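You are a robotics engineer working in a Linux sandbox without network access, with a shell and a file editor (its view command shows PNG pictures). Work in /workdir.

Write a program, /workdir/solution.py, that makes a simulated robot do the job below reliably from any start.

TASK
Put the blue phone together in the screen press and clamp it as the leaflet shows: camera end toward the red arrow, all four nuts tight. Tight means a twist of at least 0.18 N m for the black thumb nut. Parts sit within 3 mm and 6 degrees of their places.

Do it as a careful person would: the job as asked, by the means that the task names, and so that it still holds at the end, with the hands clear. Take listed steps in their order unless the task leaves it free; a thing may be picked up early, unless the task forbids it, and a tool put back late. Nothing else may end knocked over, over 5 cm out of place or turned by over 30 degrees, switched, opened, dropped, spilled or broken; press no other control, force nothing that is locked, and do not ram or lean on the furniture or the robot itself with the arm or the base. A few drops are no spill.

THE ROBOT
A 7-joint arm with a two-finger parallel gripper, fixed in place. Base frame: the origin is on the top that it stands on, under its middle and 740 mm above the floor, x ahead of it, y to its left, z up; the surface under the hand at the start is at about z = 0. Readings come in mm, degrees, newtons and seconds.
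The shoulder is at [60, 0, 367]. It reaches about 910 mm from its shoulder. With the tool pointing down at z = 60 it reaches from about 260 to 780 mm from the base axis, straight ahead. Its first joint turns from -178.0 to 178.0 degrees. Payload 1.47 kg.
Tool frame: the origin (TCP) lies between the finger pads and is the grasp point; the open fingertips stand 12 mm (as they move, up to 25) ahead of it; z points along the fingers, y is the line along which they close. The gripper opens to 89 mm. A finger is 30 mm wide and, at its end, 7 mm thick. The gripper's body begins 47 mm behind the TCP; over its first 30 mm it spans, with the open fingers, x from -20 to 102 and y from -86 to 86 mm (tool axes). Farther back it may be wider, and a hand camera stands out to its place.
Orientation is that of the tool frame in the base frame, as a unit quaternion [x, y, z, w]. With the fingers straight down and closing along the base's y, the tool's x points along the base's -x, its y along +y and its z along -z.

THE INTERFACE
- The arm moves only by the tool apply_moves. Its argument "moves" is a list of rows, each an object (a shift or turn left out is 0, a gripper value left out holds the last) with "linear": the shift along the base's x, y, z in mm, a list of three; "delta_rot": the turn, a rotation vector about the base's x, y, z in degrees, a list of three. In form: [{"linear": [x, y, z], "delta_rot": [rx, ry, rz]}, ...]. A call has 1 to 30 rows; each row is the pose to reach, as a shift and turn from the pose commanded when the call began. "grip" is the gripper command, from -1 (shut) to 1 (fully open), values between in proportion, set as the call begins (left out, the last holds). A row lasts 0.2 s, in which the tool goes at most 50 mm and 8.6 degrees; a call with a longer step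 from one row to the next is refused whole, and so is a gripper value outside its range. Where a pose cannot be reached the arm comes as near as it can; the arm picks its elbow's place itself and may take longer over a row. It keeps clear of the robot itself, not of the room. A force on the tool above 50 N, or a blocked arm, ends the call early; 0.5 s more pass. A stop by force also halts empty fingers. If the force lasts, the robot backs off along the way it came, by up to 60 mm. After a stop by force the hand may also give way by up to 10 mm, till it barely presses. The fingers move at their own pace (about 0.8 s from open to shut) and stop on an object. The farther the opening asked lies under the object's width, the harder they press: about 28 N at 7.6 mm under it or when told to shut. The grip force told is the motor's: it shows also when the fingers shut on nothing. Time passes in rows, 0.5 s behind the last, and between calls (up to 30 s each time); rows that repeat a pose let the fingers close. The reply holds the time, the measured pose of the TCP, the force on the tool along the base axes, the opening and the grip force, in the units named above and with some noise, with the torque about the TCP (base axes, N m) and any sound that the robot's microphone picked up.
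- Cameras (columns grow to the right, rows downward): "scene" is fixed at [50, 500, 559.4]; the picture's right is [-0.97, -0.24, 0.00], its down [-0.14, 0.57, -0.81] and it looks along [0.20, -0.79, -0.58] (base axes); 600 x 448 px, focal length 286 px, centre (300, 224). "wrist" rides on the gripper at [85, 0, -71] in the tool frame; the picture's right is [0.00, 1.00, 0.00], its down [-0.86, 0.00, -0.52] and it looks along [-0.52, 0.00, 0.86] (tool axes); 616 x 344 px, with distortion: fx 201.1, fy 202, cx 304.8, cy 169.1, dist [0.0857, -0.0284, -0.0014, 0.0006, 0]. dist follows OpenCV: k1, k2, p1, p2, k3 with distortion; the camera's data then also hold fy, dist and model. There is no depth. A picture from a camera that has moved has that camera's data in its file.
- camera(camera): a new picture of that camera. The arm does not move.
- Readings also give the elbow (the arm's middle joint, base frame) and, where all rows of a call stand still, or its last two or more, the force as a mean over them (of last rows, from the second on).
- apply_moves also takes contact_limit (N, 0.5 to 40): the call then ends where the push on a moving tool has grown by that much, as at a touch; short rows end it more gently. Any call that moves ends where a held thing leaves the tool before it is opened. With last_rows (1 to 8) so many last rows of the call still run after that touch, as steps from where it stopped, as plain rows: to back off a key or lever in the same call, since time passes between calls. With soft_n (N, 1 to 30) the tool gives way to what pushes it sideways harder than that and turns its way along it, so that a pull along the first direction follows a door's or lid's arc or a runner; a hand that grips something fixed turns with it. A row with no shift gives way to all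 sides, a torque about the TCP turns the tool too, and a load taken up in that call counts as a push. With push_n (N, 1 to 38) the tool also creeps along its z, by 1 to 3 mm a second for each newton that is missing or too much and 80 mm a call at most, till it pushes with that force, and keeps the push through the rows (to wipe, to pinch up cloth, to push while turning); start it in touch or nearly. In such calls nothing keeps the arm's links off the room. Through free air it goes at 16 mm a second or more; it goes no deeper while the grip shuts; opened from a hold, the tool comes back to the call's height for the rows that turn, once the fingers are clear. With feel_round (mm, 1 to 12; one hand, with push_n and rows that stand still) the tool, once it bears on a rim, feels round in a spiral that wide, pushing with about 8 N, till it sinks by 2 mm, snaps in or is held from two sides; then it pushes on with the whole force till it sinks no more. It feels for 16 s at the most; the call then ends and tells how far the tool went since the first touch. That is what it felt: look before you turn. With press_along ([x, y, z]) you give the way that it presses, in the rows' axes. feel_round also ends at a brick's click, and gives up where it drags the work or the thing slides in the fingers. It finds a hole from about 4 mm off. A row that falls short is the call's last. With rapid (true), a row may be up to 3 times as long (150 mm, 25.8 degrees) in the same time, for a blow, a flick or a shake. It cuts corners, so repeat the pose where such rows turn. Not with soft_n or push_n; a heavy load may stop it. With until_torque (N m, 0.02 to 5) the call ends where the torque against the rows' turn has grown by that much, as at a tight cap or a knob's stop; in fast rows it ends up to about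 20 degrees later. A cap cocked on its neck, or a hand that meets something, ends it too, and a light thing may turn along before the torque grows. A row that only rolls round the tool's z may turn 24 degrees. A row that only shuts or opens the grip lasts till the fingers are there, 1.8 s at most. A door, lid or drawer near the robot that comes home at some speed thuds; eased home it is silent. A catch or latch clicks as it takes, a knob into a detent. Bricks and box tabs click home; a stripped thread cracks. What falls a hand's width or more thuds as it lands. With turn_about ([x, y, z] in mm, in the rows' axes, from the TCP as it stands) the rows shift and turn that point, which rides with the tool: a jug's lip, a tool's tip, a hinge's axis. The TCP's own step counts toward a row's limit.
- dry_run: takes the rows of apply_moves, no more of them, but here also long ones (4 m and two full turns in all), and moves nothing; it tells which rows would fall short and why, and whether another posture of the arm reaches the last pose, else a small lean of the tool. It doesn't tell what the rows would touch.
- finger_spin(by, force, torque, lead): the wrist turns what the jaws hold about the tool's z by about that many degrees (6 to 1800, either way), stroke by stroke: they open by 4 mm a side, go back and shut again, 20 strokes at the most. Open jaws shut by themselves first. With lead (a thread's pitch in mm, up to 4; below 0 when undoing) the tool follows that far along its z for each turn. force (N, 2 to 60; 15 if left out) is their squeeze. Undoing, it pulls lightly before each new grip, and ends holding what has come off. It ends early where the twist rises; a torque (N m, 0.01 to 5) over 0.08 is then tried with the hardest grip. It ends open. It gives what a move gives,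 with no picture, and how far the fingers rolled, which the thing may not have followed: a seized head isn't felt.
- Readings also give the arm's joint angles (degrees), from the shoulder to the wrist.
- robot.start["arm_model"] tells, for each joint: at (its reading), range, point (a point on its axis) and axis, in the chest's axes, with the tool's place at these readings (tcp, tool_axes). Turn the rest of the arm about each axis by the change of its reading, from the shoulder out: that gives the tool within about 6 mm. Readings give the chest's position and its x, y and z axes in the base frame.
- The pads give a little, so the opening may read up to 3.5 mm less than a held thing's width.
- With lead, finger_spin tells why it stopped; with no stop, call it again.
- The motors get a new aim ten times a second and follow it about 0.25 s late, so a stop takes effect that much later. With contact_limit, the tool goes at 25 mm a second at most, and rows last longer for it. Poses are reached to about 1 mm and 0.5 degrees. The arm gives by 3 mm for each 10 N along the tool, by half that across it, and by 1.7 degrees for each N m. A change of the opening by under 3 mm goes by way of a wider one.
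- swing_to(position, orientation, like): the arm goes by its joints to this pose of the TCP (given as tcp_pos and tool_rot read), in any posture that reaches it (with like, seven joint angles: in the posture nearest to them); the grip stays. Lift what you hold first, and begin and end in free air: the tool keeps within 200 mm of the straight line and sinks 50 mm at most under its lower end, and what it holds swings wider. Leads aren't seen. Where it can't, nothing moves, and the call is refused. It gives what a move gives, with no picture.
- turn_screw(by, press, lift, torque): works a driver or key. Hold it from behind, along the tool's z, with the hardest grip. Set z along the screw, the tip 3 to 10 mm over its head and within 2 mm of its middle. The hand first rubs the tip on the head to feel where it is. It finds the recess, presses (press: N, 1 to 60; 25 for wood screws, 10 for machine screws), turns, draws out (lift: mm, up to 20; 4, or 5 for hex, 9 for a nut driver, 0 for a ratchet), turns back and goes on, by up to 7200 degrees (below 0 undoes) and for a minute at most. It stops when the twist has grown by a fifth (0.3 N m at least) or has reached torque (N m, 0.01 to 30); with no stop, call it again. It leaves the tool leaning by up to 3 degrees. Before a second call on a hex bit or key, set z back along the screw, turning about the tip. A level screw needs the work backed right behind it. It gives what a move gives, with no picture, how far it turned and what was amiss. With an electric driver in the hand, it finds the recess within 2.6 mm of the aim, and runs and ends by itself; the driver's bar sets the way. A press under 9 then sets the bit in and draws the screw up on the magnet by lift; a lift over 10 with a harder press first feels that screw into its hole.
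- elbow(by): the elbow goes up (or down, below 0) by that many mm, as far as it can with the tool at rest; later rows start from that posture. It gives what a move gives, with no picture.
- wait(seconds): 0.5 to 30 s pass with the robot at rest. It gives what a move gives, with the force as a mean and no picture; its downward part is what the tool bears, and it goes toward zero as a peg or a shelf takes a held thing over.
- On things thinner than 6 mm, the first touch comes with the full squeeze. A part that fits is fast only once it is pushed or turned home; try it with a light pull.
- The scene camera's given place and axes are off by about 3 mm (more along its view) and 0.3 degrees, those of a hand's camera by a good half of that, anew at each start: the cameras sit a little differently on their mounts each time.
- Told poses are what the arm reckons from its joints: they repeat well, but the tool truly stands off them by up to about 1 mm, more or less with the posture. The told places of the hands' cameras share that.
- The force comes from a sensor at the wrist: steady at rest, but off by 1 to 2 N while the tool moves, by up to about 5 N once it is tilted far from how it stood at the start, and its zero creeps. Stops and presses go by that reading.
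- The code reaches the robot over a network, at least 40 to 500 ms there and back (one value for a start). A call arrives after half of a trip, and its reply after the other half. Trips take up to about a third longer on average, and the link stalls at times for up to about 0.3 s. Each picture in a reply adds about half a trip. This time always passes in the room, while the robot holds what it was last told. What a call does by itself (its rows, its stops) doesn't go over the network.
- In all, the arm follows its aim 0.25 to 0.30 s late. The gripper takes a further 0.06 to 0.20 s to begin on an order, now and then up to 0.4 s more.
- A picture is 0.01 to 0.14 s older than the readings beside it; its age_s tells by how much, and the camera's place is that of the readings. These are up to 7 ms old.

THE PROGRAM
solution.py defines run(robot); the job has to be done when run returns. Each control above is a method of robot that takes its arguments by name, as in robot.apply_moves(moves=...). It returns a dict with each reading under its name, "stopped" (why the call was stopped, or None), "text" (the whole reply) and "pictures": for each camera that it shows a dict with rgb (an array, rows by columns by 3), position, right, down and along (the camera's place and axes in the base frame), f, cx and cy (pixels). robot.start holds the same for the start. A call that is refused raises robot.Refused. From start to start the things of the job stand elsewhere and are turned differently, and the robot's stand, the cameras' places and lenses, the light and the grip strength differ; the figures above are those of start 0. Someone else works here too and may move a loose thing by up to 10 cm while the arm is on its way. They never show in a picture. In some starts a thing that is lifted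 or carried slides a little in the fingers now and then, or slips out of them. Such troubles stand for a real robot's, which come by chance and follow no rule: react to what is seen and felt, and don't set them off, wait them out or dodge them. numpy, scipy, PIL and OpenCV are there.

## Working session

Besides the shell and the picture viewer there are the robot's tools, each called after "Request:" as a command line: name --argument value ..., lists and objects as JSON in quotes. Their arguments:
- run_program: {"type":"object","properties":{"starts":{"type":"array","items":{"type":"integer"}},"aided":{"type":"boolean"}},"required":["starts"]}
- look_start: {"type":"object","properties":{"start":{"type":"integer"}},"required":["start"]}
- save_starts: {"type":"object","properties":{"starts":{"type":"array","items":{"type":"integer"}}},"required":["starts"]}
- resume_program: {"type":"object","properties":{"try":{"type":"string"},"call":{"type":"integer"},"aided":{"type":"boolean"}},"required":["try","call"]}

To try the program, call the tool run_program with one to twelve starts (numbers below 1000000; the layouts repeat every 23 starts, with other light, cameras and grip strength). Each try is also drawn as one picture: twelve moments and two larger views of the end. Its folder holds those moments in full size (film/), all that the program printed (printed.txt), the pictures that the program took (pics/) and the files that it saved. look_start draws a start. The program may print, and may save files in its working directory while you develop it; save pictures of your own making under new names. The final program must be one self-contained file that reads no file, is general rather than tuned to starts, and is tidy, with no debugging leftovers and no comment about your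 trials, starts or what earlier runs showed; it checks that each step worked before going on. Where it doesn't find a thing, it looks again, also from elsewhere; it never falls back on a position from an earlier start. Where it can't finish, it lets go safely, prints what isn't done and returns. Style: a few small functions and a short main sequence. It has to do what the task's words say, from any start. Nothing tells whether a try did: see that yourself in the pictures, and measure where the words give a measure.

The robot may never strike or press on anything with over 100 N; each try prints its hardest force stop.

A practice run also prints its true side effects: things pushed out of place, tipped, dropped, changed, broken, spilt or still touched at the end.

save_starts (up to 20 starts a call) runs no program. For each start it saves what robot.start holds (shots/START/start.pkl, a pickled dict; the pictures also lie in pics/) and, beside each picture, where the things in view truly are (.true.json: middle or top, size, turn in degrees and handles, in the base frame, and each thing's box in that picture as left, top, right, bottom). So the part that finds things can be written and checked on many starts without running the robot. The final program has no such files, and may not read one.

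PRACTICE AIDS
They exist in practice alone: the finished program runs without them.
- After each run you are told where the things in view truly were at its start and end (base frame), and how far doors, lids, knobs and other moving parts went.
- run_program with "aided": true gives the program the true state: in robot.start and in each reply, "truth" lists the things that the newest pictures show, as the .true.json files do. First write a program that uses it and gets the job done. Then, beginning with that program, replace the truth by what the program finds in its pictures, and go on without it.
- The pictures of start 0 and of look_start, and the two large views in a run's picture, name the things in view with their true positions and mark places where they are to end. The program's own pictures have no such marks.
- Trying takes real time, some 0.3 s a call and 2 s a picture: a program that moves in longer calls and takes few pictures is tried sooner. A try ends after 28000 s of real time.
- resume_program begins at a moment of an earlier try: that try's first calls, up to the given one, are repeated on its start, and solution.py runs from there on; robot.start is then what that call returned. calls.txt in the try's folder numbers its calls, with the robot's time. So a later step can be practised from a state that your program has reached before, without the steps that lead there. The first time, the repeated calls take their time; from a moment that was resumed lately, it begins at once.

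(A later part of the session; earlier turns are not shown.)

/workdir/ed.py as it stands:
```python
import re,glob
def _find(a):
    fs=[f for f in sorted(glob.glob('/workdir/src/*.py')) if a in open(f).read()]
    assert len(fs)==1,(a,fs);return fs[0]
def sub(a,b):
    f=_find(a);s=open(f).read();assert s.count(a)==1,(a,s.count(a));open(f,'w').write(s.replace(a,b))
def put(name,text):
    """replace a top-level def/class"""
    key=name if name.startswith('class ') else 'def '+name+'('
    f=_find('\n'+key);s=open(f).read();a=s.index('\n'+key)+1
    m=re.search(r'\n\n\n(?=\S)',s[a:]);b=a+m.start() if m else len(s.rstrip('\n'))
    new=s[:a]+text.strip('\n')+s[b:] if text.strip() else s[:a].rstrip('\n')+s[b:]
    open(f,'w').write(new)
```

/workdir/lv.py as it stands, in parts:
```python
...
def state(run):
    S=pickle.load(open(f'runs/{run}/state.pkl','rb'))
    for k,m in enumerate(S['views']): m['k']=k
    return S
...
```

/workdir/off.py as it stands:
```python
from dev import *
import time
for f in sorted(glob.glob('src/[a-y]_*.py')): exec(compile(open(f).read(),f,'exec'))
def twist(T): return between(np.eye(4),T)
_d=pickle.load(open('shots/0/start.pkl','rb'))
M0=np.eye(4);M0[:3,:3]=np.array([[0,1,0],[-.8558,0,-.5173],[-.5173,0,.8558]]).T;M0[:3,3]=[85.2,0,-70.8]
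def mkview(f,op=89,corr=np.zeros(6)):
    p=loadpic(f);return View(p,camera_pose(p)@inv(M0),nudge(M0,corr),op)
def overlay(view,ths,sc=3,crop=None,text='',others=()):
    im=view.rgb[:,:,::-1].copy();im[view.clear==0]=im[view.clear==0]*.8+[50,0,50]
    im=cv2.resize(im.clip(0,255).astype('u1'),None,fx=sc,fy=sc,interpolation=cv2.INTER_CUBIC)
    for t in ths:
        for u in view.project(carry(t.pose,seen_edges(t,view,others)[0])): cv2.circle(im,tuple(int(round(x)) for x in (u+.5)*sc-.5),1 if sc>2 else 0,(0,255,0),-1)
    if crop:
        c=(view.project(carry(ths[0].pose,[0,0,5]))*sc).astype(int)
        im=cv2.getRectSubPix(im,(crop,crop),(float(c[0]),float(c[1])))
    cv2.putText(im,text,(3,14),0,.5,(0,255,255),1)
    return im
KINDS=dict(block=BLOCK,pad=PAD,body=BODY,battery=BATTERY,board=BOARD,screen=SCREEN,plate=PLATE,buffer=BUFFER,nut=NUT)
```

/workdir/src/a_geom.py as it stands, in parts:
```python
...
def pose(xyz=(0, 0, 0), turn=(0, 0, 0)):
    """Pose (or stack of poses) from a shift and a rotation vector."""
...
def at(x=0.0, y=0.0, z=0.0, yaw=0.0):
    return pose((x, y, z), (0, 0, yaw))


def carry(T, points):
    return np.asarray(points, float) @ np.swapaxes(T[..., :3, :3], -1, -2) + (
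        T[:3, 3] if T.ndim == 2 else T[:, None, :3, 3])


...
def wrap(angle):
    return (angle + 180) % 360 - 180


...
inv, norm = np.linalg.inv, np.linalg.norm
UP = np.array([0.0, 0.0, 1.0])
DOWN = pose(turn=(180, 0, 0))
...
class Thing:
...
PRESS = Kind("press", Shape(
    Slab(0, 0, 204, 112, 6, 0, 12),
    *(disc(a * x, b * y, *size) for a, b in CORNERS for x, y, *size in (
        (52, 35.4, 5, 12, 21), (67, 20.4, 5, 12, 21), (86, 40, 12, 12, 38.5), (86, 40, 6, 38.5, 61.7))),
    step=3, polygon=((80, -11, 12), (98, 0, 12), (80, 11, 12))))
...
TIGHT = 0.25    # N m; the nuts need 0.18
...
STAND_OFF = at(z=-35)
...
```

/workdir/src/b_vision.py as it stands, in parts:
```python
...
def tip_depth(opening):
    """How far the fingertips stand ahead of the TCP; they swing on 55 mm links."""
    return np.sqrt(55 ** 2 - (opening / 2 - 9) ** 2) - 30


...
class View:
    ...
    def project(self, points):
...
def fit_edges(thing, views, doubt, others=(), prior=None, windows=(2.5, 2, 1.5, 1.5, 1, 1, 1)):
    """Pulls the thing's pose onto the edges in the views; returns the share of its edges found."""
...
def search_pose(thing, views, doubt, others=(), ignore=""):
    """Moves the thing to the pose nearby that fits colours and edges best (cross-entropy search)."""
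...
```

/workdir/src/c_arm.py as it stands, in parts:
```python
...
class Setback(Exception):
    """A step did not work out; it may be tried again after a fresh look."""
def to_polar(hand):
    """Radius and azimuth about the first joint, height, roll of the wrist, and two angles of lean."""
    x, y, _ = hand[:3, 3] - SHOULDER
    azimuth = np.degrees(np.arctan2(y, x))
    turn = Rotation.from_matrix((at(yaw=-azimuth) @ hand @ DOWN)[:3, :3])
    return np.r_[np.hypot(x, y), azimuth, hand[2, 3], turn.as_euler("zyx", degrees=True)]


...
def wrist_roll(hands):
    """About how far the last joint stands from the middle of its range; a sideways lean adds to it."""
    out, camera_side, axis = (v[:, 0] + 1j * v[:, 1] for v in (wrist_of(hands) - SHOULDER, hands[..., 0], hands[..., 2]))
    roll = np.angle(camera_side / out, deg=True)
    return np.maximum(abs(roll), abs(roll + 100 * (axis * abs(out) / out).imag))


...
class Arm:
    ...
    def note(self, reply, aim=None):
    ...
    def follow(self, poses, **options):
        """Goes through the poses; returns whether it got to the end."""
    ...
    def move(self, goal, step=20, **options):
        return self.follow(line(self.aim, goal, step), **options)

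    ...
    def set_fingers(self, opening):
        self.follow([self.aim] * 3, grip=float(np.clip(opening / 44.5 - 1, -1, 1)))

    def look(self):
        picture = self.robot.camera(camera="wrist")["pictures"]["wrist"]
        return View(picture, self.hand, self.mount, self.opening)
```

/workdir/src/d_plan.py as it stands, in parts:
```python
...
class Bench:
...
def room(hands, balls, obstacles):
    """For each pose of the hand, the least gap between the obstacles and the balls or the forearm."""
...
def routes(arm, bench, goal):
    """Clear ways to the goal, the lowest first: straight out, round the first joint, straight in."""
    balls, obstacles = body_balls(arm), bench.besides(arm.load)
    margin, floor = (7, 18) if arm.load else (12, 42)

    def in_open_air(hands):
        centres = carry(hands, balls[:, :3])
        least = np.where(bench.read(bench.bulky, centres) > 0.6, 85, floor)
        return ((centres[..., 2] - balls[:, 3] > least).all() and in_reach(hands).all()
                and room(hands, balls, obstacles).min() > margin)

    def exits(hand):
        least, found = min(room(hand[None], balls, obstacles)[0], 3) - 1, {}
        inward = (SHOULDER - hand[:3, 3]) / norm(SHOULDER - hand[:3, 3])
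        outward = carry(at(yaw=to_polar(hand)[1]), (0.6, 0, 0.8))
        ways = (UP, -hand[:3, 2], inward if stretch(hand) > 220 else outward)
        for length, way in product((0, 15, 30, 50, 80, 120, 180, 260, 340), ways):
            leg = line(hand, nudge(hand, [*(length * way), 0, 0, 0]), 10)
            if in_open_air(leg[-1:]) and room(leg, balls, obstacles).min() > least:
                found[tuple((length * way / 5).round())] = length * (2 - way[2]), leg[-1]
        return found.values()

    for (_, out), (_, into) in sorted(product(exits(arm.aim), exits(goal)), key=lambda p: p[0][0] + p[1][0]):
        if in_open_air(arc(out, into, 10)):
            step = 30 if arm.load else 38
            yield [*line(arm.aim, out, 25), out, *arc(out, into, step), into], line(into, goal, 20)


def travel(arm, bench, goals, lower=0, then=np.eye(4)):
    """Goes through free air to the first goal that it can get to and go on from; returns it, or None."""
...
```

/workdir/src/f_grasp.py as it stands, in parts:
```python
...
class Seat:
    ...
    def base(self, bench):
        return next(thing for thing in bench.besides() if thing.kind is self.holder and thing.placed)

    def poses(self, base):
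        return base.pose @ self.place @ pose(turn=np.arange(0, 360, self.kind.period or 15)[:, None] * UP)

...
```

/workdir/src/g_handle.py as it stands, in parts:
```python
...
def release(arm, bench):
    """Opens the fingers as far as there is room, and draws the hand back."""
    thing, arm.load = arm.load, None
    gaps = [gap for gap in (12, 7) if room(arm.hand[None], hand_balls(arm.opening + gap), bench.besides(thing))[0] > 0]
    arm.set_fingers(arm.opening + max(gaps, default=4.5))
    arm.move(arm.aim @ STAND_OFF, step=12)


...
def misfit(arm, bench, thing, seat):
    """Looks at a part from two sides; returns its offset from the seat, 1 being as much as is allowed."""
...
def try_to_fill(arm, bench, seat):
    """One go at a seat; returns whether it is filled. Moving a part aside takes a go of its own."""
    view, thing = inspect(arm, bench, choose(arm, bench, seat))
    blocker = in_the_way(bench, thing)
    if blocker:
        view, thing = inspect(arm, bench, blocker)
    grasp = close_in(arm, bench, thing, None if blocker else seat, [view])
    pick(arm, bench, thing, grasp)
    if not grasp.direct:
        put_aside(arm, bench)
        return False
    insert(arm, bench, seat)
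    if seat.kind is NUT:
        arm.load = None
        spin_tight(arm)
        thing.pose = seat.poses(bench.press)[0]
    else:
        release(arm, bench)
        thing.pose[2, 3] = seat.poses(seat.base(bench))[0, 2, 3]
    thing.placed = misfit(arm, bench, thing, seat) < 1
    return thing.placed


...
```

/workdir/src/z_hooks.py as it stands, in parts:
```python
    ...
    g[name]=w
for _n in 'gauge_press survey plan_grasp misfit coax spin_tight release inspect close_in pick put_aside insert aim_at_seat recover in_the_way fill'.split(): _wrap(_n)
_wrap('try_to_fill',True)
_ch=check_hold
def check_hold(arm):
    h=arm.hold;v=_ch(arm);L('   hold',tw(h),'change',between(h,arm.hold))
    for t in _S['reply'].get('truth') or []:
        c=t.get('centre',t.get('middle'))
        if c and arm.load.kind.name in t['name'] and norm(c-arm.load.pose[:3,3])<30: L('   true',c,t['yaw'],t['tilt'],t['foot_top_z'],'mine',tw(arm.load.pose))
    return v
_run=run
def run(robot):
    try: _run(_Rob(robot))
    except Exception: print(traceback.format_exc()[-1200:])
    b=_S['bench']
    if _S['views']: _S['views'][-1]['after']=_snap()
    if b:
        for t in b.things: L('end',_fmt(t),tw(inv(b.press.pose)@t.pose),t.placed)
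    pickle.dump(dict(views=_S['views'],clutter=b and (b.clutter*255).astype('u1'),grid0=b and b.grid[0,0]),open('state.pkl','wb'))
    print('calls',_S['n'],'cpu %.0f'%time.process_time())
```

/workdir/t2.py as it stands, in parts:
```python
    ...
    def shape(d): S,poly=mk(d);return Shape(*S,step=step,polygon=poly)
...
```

```bash
cd /workdir && sed -i "s#glob.glob('/workdir/src/\*.py')#glob.glob('/workdir/src/[a-y]_*.py')#" ed.py && sed -i 's/misfit coax spin_tight/misfit press_home spin_tight/; s/if .every row is in reach. not in r:/if not r["text"].startswith("every row"):/' src/z_hooks.py && python3 - <<'EOF'
from ed import *
put('check_hold','''def check_hold(arm):
    """Measures how the part sits in the fingers now; returns the view."""
    view = arm.look()
    from_hand = copy(view)
    from_hand.hand = at()
    turn = 0.4 if arm.load.kind.period else 0.01
    same, slid = Thing(arm.load.kind, arm.hold), Thing(arm.load.kind, arm.hold)
    same.sureness = fit_edges(same, [from_hand], [1, 0.2, 0.15, 0.1, 0.1, turn])
    search_pose(slid, [from_hand], np.array([3.5, 0.3, 3, 0.5, 6, turn]), ignore="pale")
    slid.sureness = fit_edges(slid, [from_hand], [3, 0.2, 3, 0.5, 4, turn])
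    before, after = (from_hand.project(carry(hold, slid.kind.shape.rim)) for hold in (arm.hold, slid.pose))
    has_slid = slid.sureness > same.sureness + 0.1 and np.median(norm(after - before, axis=1)) > 3
    arm.hold = slid.pose if has_slid else same.pose
    arm.load.pose = arm.hand @ arm.hold
    if has_slid:
        raise Setback(f"the {slid.kind.name} has slid in the fingers")
    return view''')
put('spin_tight','''def press_home(arm, bench, seat):
    """Feels with shut fingers whether a part is down in the phone body, and works it in if it is not."""
    place = seat.poses(seat.base(bench))[0]
    hands = place @ pose((0, 0, 4.7 + tip_depth(0)), np.array([[90], [-90], [0], [180]]) * UP) @ DOWN
    arm.set_fingers(0)
    above = travel(arm, bench, at(z=14) @ hands[np.argsort(wrist_roll(hands) + [0, 0, 99, 99])], lower=14)
    if above is None:
        return False
    goal = at(z=-14) @ above
    for _ in range(4):
        arm.move(at(z=-2) @ goal, step=1.2, contact_limit=2.5)
        down = (arm.hand - goal)[2, 3] < 1.5
        if not down:
            arm.follow([arm.aim] * 3, push_n=5, feel_round=3)
        arm.follow([at(z=8) @ arm.aim, above])
        if down:
            return True
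    return False


def spin_tight(arm):
    """Turns the nut under the hand until the twist says that it is tight."""
    for _ in range(6):
        arm.note(arm.robot.finger_spin(by=1800, lead=1.0, torque=TIGHT))
        if arm.stopped:
            break
    tight = "torque asked" in (arm.stopped or "")
    arm.move(arm.aim @ STAND_OFF, step=12)
    return tight''')
sub('''        arm.load = None
        spin_tight(arm)
        thing.pose = seat.poses(bench.press)[0]
    else:
        release(arm, bench)
        thing.pose[2, 3] = seat.poses(seat.base(bench))[0, 2, 3]
    thing.placed = misfit(arm, bench, thing, seat) < 1
''','''        arm.load = None
        firm = spin_tight(arm)
    else:
        release(arm, bench)
        thing.pose[2, 3] = seat.poses(seat.base(bench))[0, 2, 3]
        firm = seat.holder is PRESS or press_home(arm, bench, seat)
    thing.placed = misfit(arm, bench, thing, seat) < 1 and firm
''')
sub('''    for (_, out), (_, into) in sorted(product(exits(arm.aim), exits(goal)), key=lambda p: p[0][0] + p[1][0]):
''','''    if room(goal[None], balls, obstacles)[0] < -1:
        return
    for (_, out), (_, into) in sorted(product(exits(arm.aim), exits(goal)), key=lambda p: p[0][0] + p[1][0]):
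''')
print('ok')
EOF
cat > lg.sh <<'EOF'
#!/bin/bash
# lg.sh RUN from to [width]
awk -v a=$2 -v b=$3 '{n=substr($1,2)+0; if (n>=a && n<=b) print}' runs/$1/log.txt | grep -v -e 'plan_grasp' -e in_the_way -e '> aim_at' -e 'release' -e recover -e 'dry every row' -e 'try_to' -e '> close_in' -e '> pick' -e '> inspect' -e "'grip': 1.0" -e '> misfit' -e ' fill' -e '> insert' -e '< put_' -e '< insert' | sed -e 's/apply_moves/mv/; s/(the readings are from after the stop); the commanded pose is now the measured one//; s/ \+/ /g; s/{kind=[^}]*}//; s/contact_limit/cl/; s/stops so far: [0-9]*, the hardest at [0-9]* N;\?//; s/the force on the tool changed by as much as was asked.*/touch/; s/ el [0-9.]*//; s/ cpu.*//; s/, /,/g; s/stopped in //' | cut -c1-${4:-190}
EOF
./lg.sh 017_start7 152 190; echo; ./lg.sh 017_start11 306 326
```

```text
ok
[153] mv 19 {} 447.4 [370.9,311.3,80.1] F [0.4,0.6,0.2] op 40.0 0.0 j7 89.2 
[154] mv 1 {'cl': 6} 449.1 [371.2,311.3,65.7] F [0.5,0.8,0.4] op 40.0 0.0 j7 87.5 
[155] elbow 0 {'by': 200} 450.6 [371.0,311.4,65.4] F [0.5,1.0,0.1] op 40.0 0.2 j7 95.2 
[156] look (403.4,235.5,131.4 y-156.8 t31.1)
[156] < close_in {hand=(371.1,311.1,30.7 y-66.3 t0.0) width=28 opening=40 direct=True cost=0.30} block(370.3,312.9,-0.0 y-66.3 t0.0)s0.85
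[157] mv 12 {'cl': 4} 455.8 [371.2,311.8,30.6] F [0.5,0.9,-0.2] op 40.0 0.1 j7 92.0 
[158] mv 3 {'grip': -0.6} 458.0 [371.0,311.6,30.6] F [0.7,1.0,0.0] op 28.0 26.3 j7 91.9 
[159] mv 3 {} 459.7 [371.2,310.5,44.2] F [0.5,0.8,-0.2] op 28.0 26.3 j7 92.8 
[159] < pick None block(370.6,311.8,13.6 y-66.2 t0.1)s0.85
[161] mv 30 {} 467.7 [406.6,49.8,98.1] F [0.5,1.0,-0.1] op 28.0 26.4 j7 -58.8 
[162] mv 15 {} 471.8 [360.4,-55.7,110.1] F [0.7,1.4,0.0] op 18.0 0.1 j7 -144.6 row 15: the held thing left the tool; the commanded pose is now the measured one
[162] ! insert Setback('the corner block slipped out of the fingers')
[163] mv 2 {} 473.2 [359.9,-55.5,145.7] F [0.8,1.1,0.0] op 18.0 0.2 j7 -143.6 
[164] dry would fall short: row 10,11,12,13 (row 10: joint 2,7 at its end (1 is at the shoulder); short by 1.0 mm and 62.0 degrees; another posture of the arm reaches the last pose)
[165] dry would fall short: row 10,11,12,13 (row 10: joint 2,7 at its end (1 is at the shoulder); short by 0.0 mm and 60.0 degrees; another posture of the arm reaches the last pose)
[166] dry would fall short: row 10,11,12,13 (row 10: joint 2,7 at its end (1 is at the shoulder); short by 1.0 mm and 58.0 degrees; another posture of the arm reaches the last pose)
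[168] mv 20 {} 480.7 [338.8,-73.0,184.7] F [0.8,1.0,0.0] op 18.0 0.0 j7 -39.9 
[170] look (416.0,-51.7,253.9 y-73.3 t28.8)
[172] mv 15 {} 495.0 [334.6,52.0,84.3] F [0.7,1.0,0.0] op 88.8 0.0 j7 -122.0 
[173] mv 1 {'cl': 6} 496.7 [334.3,51.9,69.7] F [0.7,1.0,0.0] op 88.8 0.0 j7 -130.1 
[174] look (351.6,115.0,152.7 y-13.5 t18.0)
[174] < inspect [ block(335.9,115.0,-0.2 y130.4 t0.0)s0.96] block(335.9,114.5,-0.1 y130.7 t0.0)s0.89
[175] mv 3 {'grip': -0.1} 505.6 [334.2,51.9,69.8] F [0.7,1.1,0.2] op 40.0 0.0 j7 -130.1 
[177] mv 13 {} 509.9 [337.3,114.0,80.7] F [0.8,0.7,0.4] op 40.0 0.1 j7 -111.1 
[178] mv 1 {'cl': 6} 511.7 [337.5,114.4,65.8] F [0.9,1.0,-0.1] op 40.0 0.0 j7 -112.9 
[179] look (283.9,177.1,131.8 y40.4 t31.1)
[179] < close_in {hand=(337.3,113.5,30.6 y130.5 t0.0) width=28 opening=40 direct=True cost=0.76} block(336.0,115.0,-0.2 y130.5 t0.0)s0.77
[180] mv 12 {'cl': 4} 517.6 [338.1,114.4,31.1] F [0.8,1.2,0.3] op 40.0 0.0 j7 -114.1 
[181] mv 1 {} 518.9 [337.7,114.3,30.9] F [0.7,1.1,0.2] op 40.0 0.0 j7 -114.1 
[182] mv 3 {'grip': -0.6} 521.0 [337.7,114.3,30.9] F [0.9,0.9,0.1] op 28.0 26.0 j7 -114.1 
[183] mv 3 {} 522.6 [336.9,114.1,44.8] F [0.9,1.1,-0.1] op 28.0 26.3 j7 -113.6 
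[183] < pick None block(335.9,115.4,13.7 y130.5 t0.1)s0.77
[185] mv 11 {} 526.7 [361.3,-59.8,111.3] F [1.0,1.1,0.0] op 28.0 26.3 j7 -145.3 
[186] mv 3 {'cl': 6} 529.9 [361.2,-59.5,65.0] F [1.2,1.1,1.3] op 28.0 26.8 j7 -156.1 row 3: touch
[186] ! insert Setback("the arm did not arrive: row 3: touch
[186] > put_aside 
[188] mv 22 {} 536.1 [343.7,-233.9,53.2] F [0.8,0.7,0.1] op 28.0 25.9 j7 -115.2 
[189] mv 11 {'cl': 3} 539.5 [344.1,-234.3,30.8] F [0.6,1.1,0.6] op 28.0 26.0 j7 -119.4 row 11: touch
[190] mv 3 {'grip': -0.1} 541.6 [343.3,-234.1,31.0] F [0.7,1.2,0.4] op 39.2 0.2 j7 -119.1 

[306] look (3.0,-513.3,130.9 y108.7 t30.9)
[306] < close_in {hand=(82.7,-484.3,22.5 y-162.0 t0.0) width=57 opening=69 direct=True cost=0.00} body(82.7,-484.3,-0.5 y-162.0 t0.0)s0.65
[307] mv 11 {'cl': 4} 620.5 [83.4,-484.3,22.9] F [0.6,-1.2,-0.3] op 68.8 0.1 j7 52.8 
[308] mv 3 {'grip': 0.06} 622.2 [83.0,-484.2,22.8] F [0.5,-1.4,0.1] op 57.4 25.3 j7 52.8 
[309] mv 3 {} 623.5 [83.3,-484.2,36.6] F [0.8,-1.0,-0.1] op 57.4 25.3 j7 53.5 
[309] < pick None body(83.0,-484.2,13.3 y-161.9 t0.3)s0.65
[311] mv 19 {} 628.6 [242.3,-354.5,116.5] F [0.6,-1.0,-0.5] op 57.4 25.3 j7 22.0 
[312] mv 3 {'cl': 6} 631.3 [242.0,-354.6,66.6] F [0.5,-1.1,-0.4] op 57.4 25.3 j7 17.5 
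[313] look (242.4,-439.0,139.9 y-179.9 t30.8)
[313] hold (0.3,0.0,23.3 y-0.0 t0.0) change [-0. 0.2 0.2 0. 0.1 -0.1]
[313] true [241.0,-355.0,47.0] -90.0 0 [43.0,51.0] mine (241.8,-354.9,43.1 y-89.7 t0.2)
[313] < aim_at_seat (241.1,-354.8,43.4 y-89.9 t0.1)
[314] mv 1 {'cl': 6} 632.6 [241.0,-354.7,63.9] F [0.7,-0.9,-0.5] op 57.4 25.4 j7 17.1 
[315] mv 12 {'cl': 4} 635.4 [243.8,-355.4,49.3] F [4.6,-1.4,0.3] op 47.5 2.3 j7 17.6 row 11: touch
[315] ! insert Setback('the phone body slipped out of the fingers')
[316] mv 2 {} 636.7 [241.3,-354.2,83.1] F [0.5,-1.0,-0.1] op 46.7 0.0 j7 19.9 
[318] mv 9 {} 639.8 [213.5,-299.9,167.3] F [0.7,-0.9,-0.4] op 46.7 0.0 j7 5.6 
[320] look (242.1,-358.1,258.4 y-153.1 t17.1)
[322] mv 5 {} 652.7 [220.9,-289.9,114.0] F [0.3,-1.2,0.1] op 88.9 0.0 j7 55.2 
[323] look (241.9,-350.1,205.9 y-160.5 t16.5)
[323] < inspect [ body(244.5,-351.6,0.0 y-89.7 t0.0)s0.88] body(244.5,-351.6,0.0 y-89.7 t0.0)s0.88
[325] mv 4 {} 662.2 [219.2,-287.5,113.9] F [0.9,-1.6,0.0] op 88.9 0.0 j7 66.6 
[326] look (233.7,-349.5,205.8 y-166.0 t16.4)
[326] < inspect [ body(240.5,-350.0,0.0 y-89.7 t0.0)s0.62] body(238.6,-350.0,0.0 y-90.3 t0.0)s0.75
[326] ! close_in Setback('no way to take the phone body')
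```

```bash
cd /workdir && python3 - <<'EOF'
from lv import *
run='017_start7';last=None
for m in state(run)['views']:
    if m['n']>160:
        s=[(t['centre'],t['yaw'],t['tilt']) for t in m['truth'] if 'corner' in t['name'] and t['centre'][2]>12 and not m['load']]
        if s and s!=last: print(m['n'],s);last=s
EOF
SC=2.4 W=after BOX=150,20,470,250 python3 lv.py 017_start7 170 352;  ./lg.sh 017_start7 222 232;./lg.sh 017_start7 258 262;  ./lg.sh 017_start7 340 347
```

```text
170 [([481.0, -104.0, 23.0], -45.0, 0), ([380.0, -48.0, 26.0], 1.0, 90)]
197 [([481.0, -104.0, 23.0], -45.0, 0), ([381.0, -48.0, 26.0], 1.0, 90)]
241 [([481.0, -104.0, 23.0], -45.0, 0), ([389.0, -46.0, 26.0], 11.0, 90)]
259 [([359.0, -59.0, 23.0], 134.0, 0), ([481.0, -104.0, 23.0], -45.0, 0), ([392.0, -44.0, 26.0], 11.0, 90)]
292 [([360.0, -59.0, 23.0], 134.0, 0), ([481.0, -104.0, 23.0], -45.0, 0), ([392.0, -44.0, 26.0], 11.0, 90)]
[222] mv 3 {} 622.4 [356.1,-54.2,56.6] F [0.7,1.3,0.0] op 28.0 26.5 j7 13.3 
[223] look (414.1,-113.0,122.6 y-134.7 t31.1)
[223] hold (1.4,-0.0,30.4 y180.0 t0.0) change [-0.1 -0. 0.1 0. 0. 0. ]
[223] true [358.0,-56.0,38.0] 136.0 1 [26.0,49.0] mine (357.3,-54.7,26.1 y135.3 t0.9)
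[223] true [382.0,-47.0,26.0] 2.0 90 [12.0,40.0] mine (357.3,-54.7,26.1 y135.3 t0.9)
[223] < aim_at_seat (358.7,-57.6,42.5 y-45.0 t0.0)
[224] mv 1 {'cl': 6} 624.7 [358.8,-58.4,57.9] F [0.8,1.2,0.1] op 28.0 26.1 j7 16.1 
[225] mv 9 {'cl': 4} 626.6 [359.0,-58.2,52.9] F [0.8,1.2,0.3] op 28.0 26.4 j7 15.1 row 5: touch
[226] mv 3 {'push_n': 8,'feel_round': 3} 644.5 [357.8,-58.5,47.9] F [-9.4,-2.4,10.1] op 28.0 26.0 j7 8.9 
[227] mv 3 {} 646.2 [362.8,-56.9,59.4] F [0.9,1.2,0.1] op 28.0 26.3 j7 10.7 
[228] look (416.3,-118.9,126.2 y-136.2 t30.6)
[228] hold (1.2,-0.0,30.5 y-180.0 t0.0) change [ 0.1 -0. 0.1 0. 0. -0.1]
[228] true [366.0,-58.0,41.0] 134.0 4 [28.0,53.0] mine (365.4,-56.7,28.9 y133.9 t3.7)
[228] true [389.0,-47.0,26.0] 9.0 90 [12.0,40.0] mine (365.4,-56.7,28.9 y133.9 t3.7)
[228] < aim_at_seat (358.4,-57.6,42.6 y-45.1 t0.0)
[229] mv 1 {'cl': 6} 648.3 [359.4,-57.7,58.0] F [1.2,1.1,0.5] op 28.0 25.8 j7 18.8 
[230] mv 9 {'cl': 4} 650.8 [358.3,-57.8,49.0] F [0.3,1.3,0.8] op 28.0 26.3 j7 17.2 row 7: touch
[231] mv 3 {'push_n': 8,'feel_round': 3} 668.2 [356.8,-57.4,48.2] F [3.6,3.4,4.8] op 28.0 26.1 j7 13.2 
[232] mv 2 {} 669.7 [351.8,-57.6,56.5] F [0.8,1.1,0.4] op 28.0 25.9 j7 12.0 
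[232] ! insert Setback('the corner block does not go in')
[232] > put_aside 
[258] mv 3 {} 749.0 [351.4,-52.9,79.7] F [0.5,1.5,0.4] op 40.4 0.1 j7 26.2 
[259] look (403.2,-104.7,155.8 y-136.2 t23.6)
[261] mv 10 {} 753.8 [356.8,-2.7,109.3] F [0.7,1.2,0.6] op 40.4 0.1 j7 59.1 
[261] ! misfit Setback('the arm did not arrive: None')
[340] mv 19 {} 948.2 [400.9,-223.1,80.5] F [0.8,1.9,0.7] op 40.0 0.1 j7 91.3 
[341] mv 1 {'cl': 6} 949.9 [400.3,-222.8,65.8] F [0.9,1.6,0.6] op 40.0 0.0 j7 93.4 
[342] look (375.8,-301.7,131.8 y162.7 t31.1)
[342] < close_in {hand=(401.3,-222.8,30.3 y-107.0 t0.0) width=28 opening=40 direct=True cost=0.01} block(400.7,-224.7,-0.5 y73.0 t0.0)s0.89
[343] mv 12 {'cl': 4} 954.6 [400.9,-223.3,30.4] F [0.7,2.0,0.7] op 40.0 0.0 j7 97.9 
[344] mv 3 {'grip': -0.6} 956.7 [400.8,-223.2,30.4] F [0.6,1.7,0.7] op 28.0 25.8 j7 97.9 
[345] mv 3 {} 958.3 [400.4,-222.8,44.1] F [1.1,1.5,0.3] op 28.0 26.2 j7 96.5 
[345] < pick None block(400.0,-224.2,13.2 y72.8 t0.2)s0.89
[347] mv 16 {} 962.1 [384.9,-118.1,68.4] F [0.3,2.1,0.1] op 18.0 0.0 j7 77.8 row 12: the held thing left the tool; the commanded pose is now the measured one
[347] ! insert Setback('the corner block slipped out of the fingers')
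```

View /workdir/tmp/a.png

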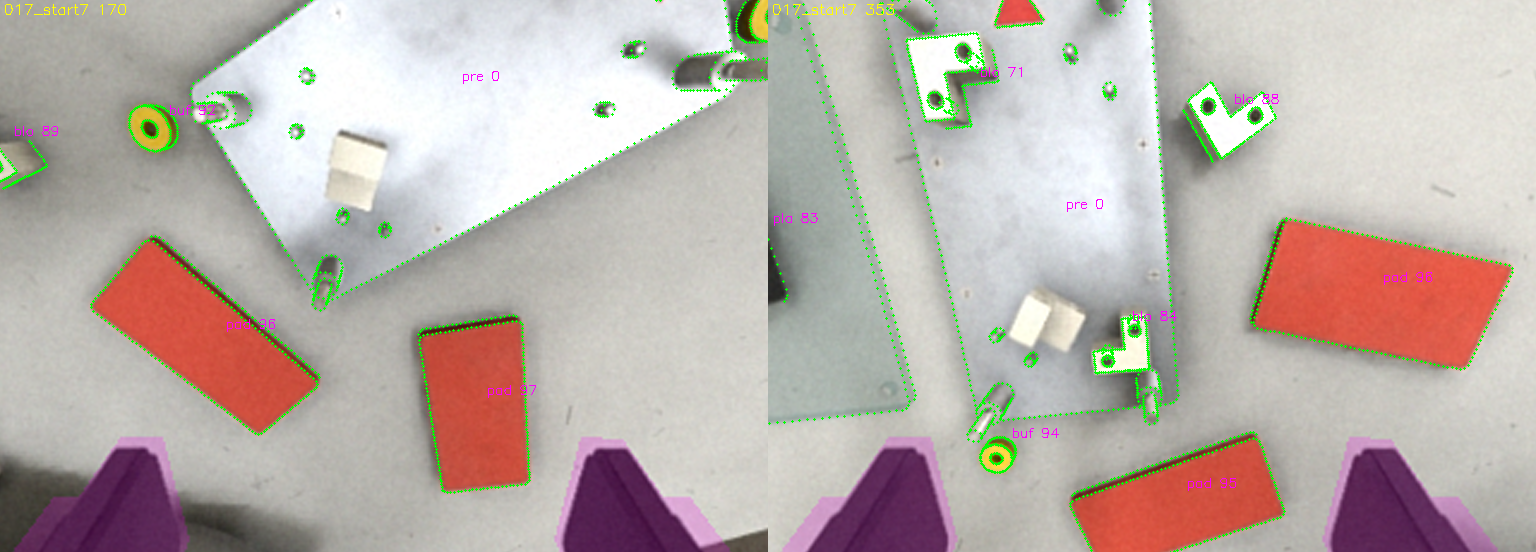

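```bash
cd /workdir && ./lg.sh 017_start1 333 354; echo; ./lg.sh 017_start3 124 129;  ./lg.sh 017_start3 210 217; ./lg.sh 017_start3 262 269; ./lg.sh 017_start3 304 310; ./lg.sh 017_start3 387 391;
```

```text
[333] mv 1 {} 655.5 [195.2,-392.7,49.0] F [0.1,-0.2,0.0] op 61.9 25.8 j7 129.9 
[334] mv 1 {} 656.5 [195.2,-392.7,49.0] F [0.0,-0.5,-0.1] op 61.9 25.1 j7 129.9 
[335] mv 1 {} 657.4 [195.2,-392.7,49.0] F [0.0,-0.5,-0.1] op 61.9 25.4 j7 129.9 
[336] mv 1 {} 658.3 [195.2,-392.7,49.0] F [0.2,-0.3,0.0] op 61.9 25.3 j7 129.9 
[337] mv 1 {} 659.2 [195.2,-392.7,49.0] F [0.1,-0.4,-0.2] op 61.9 25.5 j7 129.9 
[338] mv 3 {'grip': 0.66} 661.0 [195.2,-392.7,49.0] F [0.2,-0.3,0.0] op 74.1 0.0 j7 129.9 
[339] mv 3 {} 662.4 [195.3,-392.8,84.0] F [-0.2,-0.5,0.4] op 74.1 0.0 j7 126.1 
[340] look (109.9,-391.4,154.8 y89.7 t31.2)
[342] mv 9 {} 665.5 [251.3,-373.2,106.6] F [-0.6,0.3,-0.1] op 74.1 0.1 j7 132.9 
[344] look (189.5,-396.5,195.9 y110.8 t17.2)
[344] < misfit 1.96 battery(189.4,-390.5,24.9 y-90.4 t4.1)s0.57
[346] mv 19 {} 673.5 [169.5,-324.4,99.6] F [0.1,-0.7,0.5] op 88.9 0.1 j7 73.2 
[347] mv 1 {'cl': 6} 674.8 [170.0,-324.5,84.2] F [0.1,-0.3,0.6] op 88.9 0.1 j7 83.9 
[348] elbow 0 {'by': 200} 675.8 [170.0,-324.2,84.2] F [0.1,-0.2,0.1] op 88.9 0.1 j7 83.8 
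[349] look (189.5,-384.9,175.0 y-161.4 t15.9)
[349] < inspect [ battery(189.3,-386.5,41.9 y-92.3 t7.8)s0.66] battery(189.3,-386.5,41.9 y-92.3 t7.8)s0.66
[350] mv 3 {'grip': 0.3} 684.5 [170.0,-324.3,84.2] F [0.1,-0.3,0.3] op 58.0 0.0 j7 83.8 
[352] mv 9 {} 687.4 [193.9,-393.3,100.8] F [-0.1,-0.4,-0.2] op 58.0 0.1 j7 47.9 
[353] elbow 0 {'by': 200} 688.7 [193.2,-393.0,100.3] F [0.2,-0.2,0.6] op 58.0 0.1 j7 38.5 
[354] look (193.1,-486.1,160.6 y178.3 t38.0)
[354] ! close_in Setback('the battery has moved')

[124] mv 12 {'cl': 4} 330.3 [378.5,467.0,31.0] F [-0.1,-0.2,0.2] op 40.0 0.0 j7 -31.8 
[125] mv 3 {'grip': -0.6} 332.0 [378.5,466.9,31.1] F [0.2,-0.3,0.0] op 28.1 26.8 j7 -32.0 
[126] mv 3 {} 333.3 [378.4,467.8,45.2] F [-0.1,-0.3,0.1] op 28.1 26.4 j7 -32.4 
[126] < pick None block(378.7,466.4,14.3 y104.9 t0.2)s0.66
[127] dry would fall short: row 13,14,15,16 (row 13: joint 7 at its end (1 is at the shoulder); short by 2.0 mm and 24.0 degrees; another posture of the arm reaches the last pose)
[128] dry would fall short: row 13,14,15,16 (row 13: joint 7 at its end (1 is at the shoulder); short by 2.0 mm and 25.0 degrees; another posture of the arm reaches the last pose)
[129] dry would fall short: row 13,14,15,16 (row 13: joint 7 at its end (1 is at the shoulder); short by 2.0 mm and 24.0 degrees; another posture of the arm reaches the last pose)
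[129] ! insert Setback('the corner block does not get to its place as it is held')
[129] > put_aside 
[210] mv 3 {} 498.7 [211.8,84.7,77.9] F [0.0,-0.4,0.2] op 40.0 0.0 j7 60.3 
[211] look (211.5,170.3,151.0 y0.5 t30.8)
[213] mv 13 {} 502.6 [276.2,41.3,122.2] F [-0.1,-0.8,0.3] op 40.0 0.2 j7 25.8 
[214] mv 3 {'cl': 6} 505.4 [276.4,41.9,80.1] F [0.4,-0.8,0.5] op 40.0 0.0 j7 18.6 row 3: touch
[214] ! misfit Setback("the arm did not arrive: row 3: touch
[215] dry would fall short: row 11,12,13 (row 11: joint 6,7 at its end (1 is at the shoulder); short by 7.0 mm and 10.0 degrees; another posture of the arm reaches the last pose)
[216] dry would fall short: row 11,12,13 (row 11: joint 6,7 at its end (1 is at the shoulder); short by 8.0 mm and 12.0 degrees; another posture of the arm reaches the last pose)
[217] dry would fall short: row 11,12,13 (row 11: joint 6,7 at its end (1 is at the shoulder); short by 8.0 mm and 12.0 degrees; another posture of the arm reaches the last pose)
[217] ! inspect Setback('no place to look from')
[262] dry would fall short: row 2,3,4,5 (row 2: joint 7 at its end (1 is at the shoulder); short by 12.0 mm and 8.0 degrees; another posture of the arm reaches the last pose)
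[263] dry would fall short: row 3,4,5,6 (row 3: joint 7 at its end (1 is at the shoulder); short by 15.0 mm and 10.0 degrees; another posture of the arm reaches the last pose)
[264] mv 3 {'grip': -0.1} 578.2 [454.1,400.7,64.8] F [0.2,-0.4,0.5] op 40.0 0.0 j7 175.0 
[266] mv 28 {} 584.8 [494.3,402.4,90.1] F [0.3,-0.5,0.8] op 40.0 0.0 j7 42.2 
[267] mv 2 {'cl': 6} 586.7 [495.0,402.3,59.6] F [0.0,-0.3,0.7] op 40.0 0.0 j7 42.7 
[268] elbow 0 {'by': 200} 587.9 [494.7,402.3,59.6] F [0.4,-0.2,0.5] op 40.0 0.0 j7 49.4 
[269] look (383.4,406.9,75.9 y87.6 t63.0)
[269] ! close_in Setback('no way to take the corner block')
[304] look (488.0,386.5,138.7 y-46.5 t31.0)
[304] < close_in {hand=(425.5,327.3,30.8 y43.2 t0.0) width=28 opening=40 direct=True cost=0.17} block(427.0,328.7,0.0 y-46.8 t0.0)s0.77
[305] mv 12 {'cl': 4} 669.9 [425.8,327.5,30.9] F [0.2,-0.9,0.3] op 40.5 0.1 j7 150.8 
[306] mv 3 {'grip': -0.6} 671.6 [425.7,327.5,31.0] F [0.2,-0.8,0.2] op 28.1 23.6 j7 150.8 
[307] mv 3 {} 672.9 [425.2,327.0,44.9] F [0.0,-1.0,0.3] op 28.1 24.7 j7 150.9 
[307] < pick None block(426.6,328.1,13.9 y-46.6 t0.3)s0.77
[308] dry would fall short: row 6,7,8,9,10,11 (row 6: joint 7 at its end (1 is at the shoulder); short by 10.0 mm and 4.0 degrees; another posture of the arm reaches the last pose)
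[309] dry would fall short: row 7,8,9,10,11,12 (row 7: joint 7 at its end (1 is at the shoulder); short by 4.0 mm and 2.0 degrees; another posture of the arm reaches the last pose)
[310] dry would fall short: row 6,7,8,9,10,11 (row 6: joint 7 at its end (1 is at the shoulder); short by 11.0 mm and 6.0 degrees; another posture of the arm reaches the last pose)
[310] ! insert Setback('the corner block does not get to its place as it is held')
[310] > put_aside 
[388] mv 14 {} 803.2 [267.8,52.1,118.9] F [-0.1,-0.4,0.1] op 40.0 0.0 j7 28.2 
[389] mv 3 {'cl': 6} 805.3 [267.8,52.8,93.4] F [0.1,-0.5,0.3] op 40.0 0.1 j7 24.9 row 3: touch
[389] ! misfit Setback("the arm did not arrive: row 3: touch
[391] mv 30 {} 812.7 [248.2,127.5,98.1] F [0.3,-0.6,0.3] op 40.0 0.1 j7 175.4 
[391] ! inspect Setback('the arm did not arrive: None')
[391] end plate(389.4,178.6,0.3 y82.1 t0.0)s0.83 (-33.1,149.5,0.3 y172.0 t0.0) False
[391] end nut(292.0,5.3,-0.1 y-0.0 t0.0)s0.86 (140.0,51.9,-0.0 y89.9 t0.0) False
[391] end screen(227.6,-100.6,3.5 y3.5 t1.8)s0.86 (245.9,-12.7,3.5 y93.4 t1.8) False
[391] end battery(391.8,8.2,0.1 y-97.1 t0.0)s0.70 (137.2,151.7,0.1 y-7.2 t0.0) False
[391] end board(372.0,-95.2,4.0 y-85.3 t5.0)s0.50 (240.6,131.8,4.0 y4.7 t5.0) False
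[391] end nut(507.5,-148.9,-0.0 y0.0 t0.0)s0.84 (294.5,267.3,0.0 y89.9 t0.0) False
[391] end nut(434.3,-65.5,0.0 y0.0 t0.0)s0.82 (211.0,194.2,0.0 y89.9 t0.0) False
[391] end nut(447.8,-158.8,0.0 y-0.0 t0.0)s0.65 (304.3,207.5,0.1 y89.9 t0.0) False
[391] end pad(263.6,399.0,-0.5 y1.5 t0.0)s0.96 (-253.7,24.0,-0.6 y91.5 t0.0) False
[391] end block(267.9,86.1,11.8 y-89.1 t0.0)s0.70 (59.2,27.9,11.8 y0.8 t0.0) True
[391] end pad(241.6,307.7,-0.6 y166.3 t0.0)s0.90 (-162.4,1.9,-0.7 y-103.8 t0.0) False
[391] end block(212.7,203.7,12.2 y90.0 t0.0)s0.61 (-58.5,-27.2,12.2 y179.9 t0.0) True
[391] end buffer(438.9,405.9,-0.1 y0.0 t0.0)s0.90 (-260.4,199.3,-0.1 y89.9 t0.0) False
[391] end buffer(353.0,324.8,-0.1 y0.0 t0.0)s0.92 (-179.4,113.3,-0.1 y89.9 t0.0) False
[391] end buffer(119.7,251.9,-0.0 y0.0 t0.0)s0.91 (-106.8,-120.0,-0.0 y89.9 t0.0) False
[391] end block(30.7,365.4,-0.2 y2.1 t0.0)s0.86 (-220.4,-209.0,-0.2 y92.1 t0.0) False
[391] end block(212.3,85.7,12.0 y-179.8 t0.2)s0.77 (59.5,-27.7,12.0 y-89.9 t0.2) False
[391] end buffer(73.2,448.3,-0.1 y0.0 t0.0)s0.96 (-303.3,-166.3,-0.1 y89.9 t0.0) False
```

```bash
cd /workdir && python3 - <<'EOF'
from lv import *
import re
d=pickle.load(open('shots/0/start.pkl','rb'));print(d['arm_model'])
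run='017_start3';J={}
for l in open(f'runs/{run}/log.txt'):
    m=re.match(r'\[(\d+)\].* j7 (\S+) el (\S+)',l)
    if m: J[int(m[1])]=(float(m[2]),float(m[3]))
for m in state(run)['views']:
    j=J[max(k for k in J if k<m['n'])];p=to_polar(m['hand'])
    if m['n']>115: print(m['n'],p.round().astype(int),j,'dev',int(wrap(j[0]+p[3])))
EOF
```

```text
{'at': [-41.94, -5.5, 5.43, 128.77, 0.62, 56.7, 143.12], 'range': [[-175.0, 175.0], [-116.0, 118.0], [-175.0, 175.0], [-3.0, 181.0], [-175.0, 175.0], [-95.0, 178.0], [-175.0, 175.0]], 'point': [[60.0, 0.0, 0.0], [60.0, 0.0, 0.0], [39.1, 18.8, 291.7], [81.1, -12.3, 296.7], [344.7, -209.0, 173.5], [344.7, -209.0, 173.5], [405.5, -254.6, 76.5]], 'axis': [[0.0, 0.0, 1.0], [0.6683, 0.7439, 0.0], [-0.0713, 0.0641, 0.9954], [0.5953, 0.8034, -0.0091], [0.6686, -0.5016, -0.5489], [0.6001, 0.7999, 0.0], [0.0, -0.0001, -1.0]], 'slides': [False, False, False, False, False, False, False], 'tcp': [405.5, -254.6, -73.3], 'tool_axes': [[-1.0, 0.0, 0.0], [0.0, 1.0, -0.0001], [0.0, -0.0001, -1.0]]}
117 [497  56  65  -5 -11   0] (25.2, 590.9) dev 20
123 [565  56  66  49   0   0] (-32.9, 543.1) dev 15
140 [412  79  65 -13 -11  -2] (-5.8, 616.8) dev -18
146 [475  78  66 -91   0   0] (79.0, 592.0) dev -11
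155 [ 223   22   61 -111    0    0] (104.4, 652.9) dev -6
161 [ 225   22   78 -112    0    0] (119.2, 661.0) dev 7
165 [ 241   37   77 -110    5  -10] (143.1, 657.1) dev 33
169 [340  83  65 -35  -7  -8] (98.4, 633.0) dev 63
174 [398  79  66 -85   0   0] (100.8, 619.0) dev 15
181 [ 257   54   61 -144    0    0] (152.8, 647.9) dev 9
186 [ 257   54   77 -144    0    0] (147.5, 656.9) dev 3
191 [ 298   61   73 -133   18   -2] (143.7, 633.8) dev 10
194 [454  56  65 -38  -8  -7] (82.4, 603.1) dev 44
199 [502  51  65 -68   0   0] (85.3, 578.1) dev 16
206 [174  29  61  62   0   0] (15.8, 650.2) dev 77
211 [174  29  78  61   0   0] (60.3, 647.1) dev 121
222 [179   1  67 110  16   6] (15.1, 593.1) dev 125
227 [177  31  76  60   3  -4] (72.4, 633.9) dev 132
243 [562  45  65 -33 -11  -3] (175.0, 441.0) dev 141
269 [592  43  60 130 -22 -24] (49.4, 443.1) dev 179
275 [567  45  67 -38 -14   1] (172.6, 455.2) dev 134
281 [595  43  61 131 -20 -20] (46.6, 442.1) dev 178
298 [431  40  66  14 -12  -2] (107.0, 565.9) dev 121
304 [491  42  66   2   0   0] (156.1, 489.0) dev 157
320 [427  47  65 -17 -10  -3] (153.2, 566.7) dev 136
325 [489  45  66   6   0   0] (145.2, 481.9) dev 150
345 [293  91  67  31  -6  10] (87.4, 614.0) dev 118
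350 [349  97  66   5   0   0] (140.4, 581.0) dev 145
368 [307  86  66 -38  -8  -8] (148.7, 607.9) dev 110
374 [356  81  66  14   0   0] (141.4, 580.1) dev 155
381 [173  29  61  61   0   0] (67.3, 639.9) dev 128
386 [174  29  77  61   0   0] (72.4, 646.0) dev 133
```

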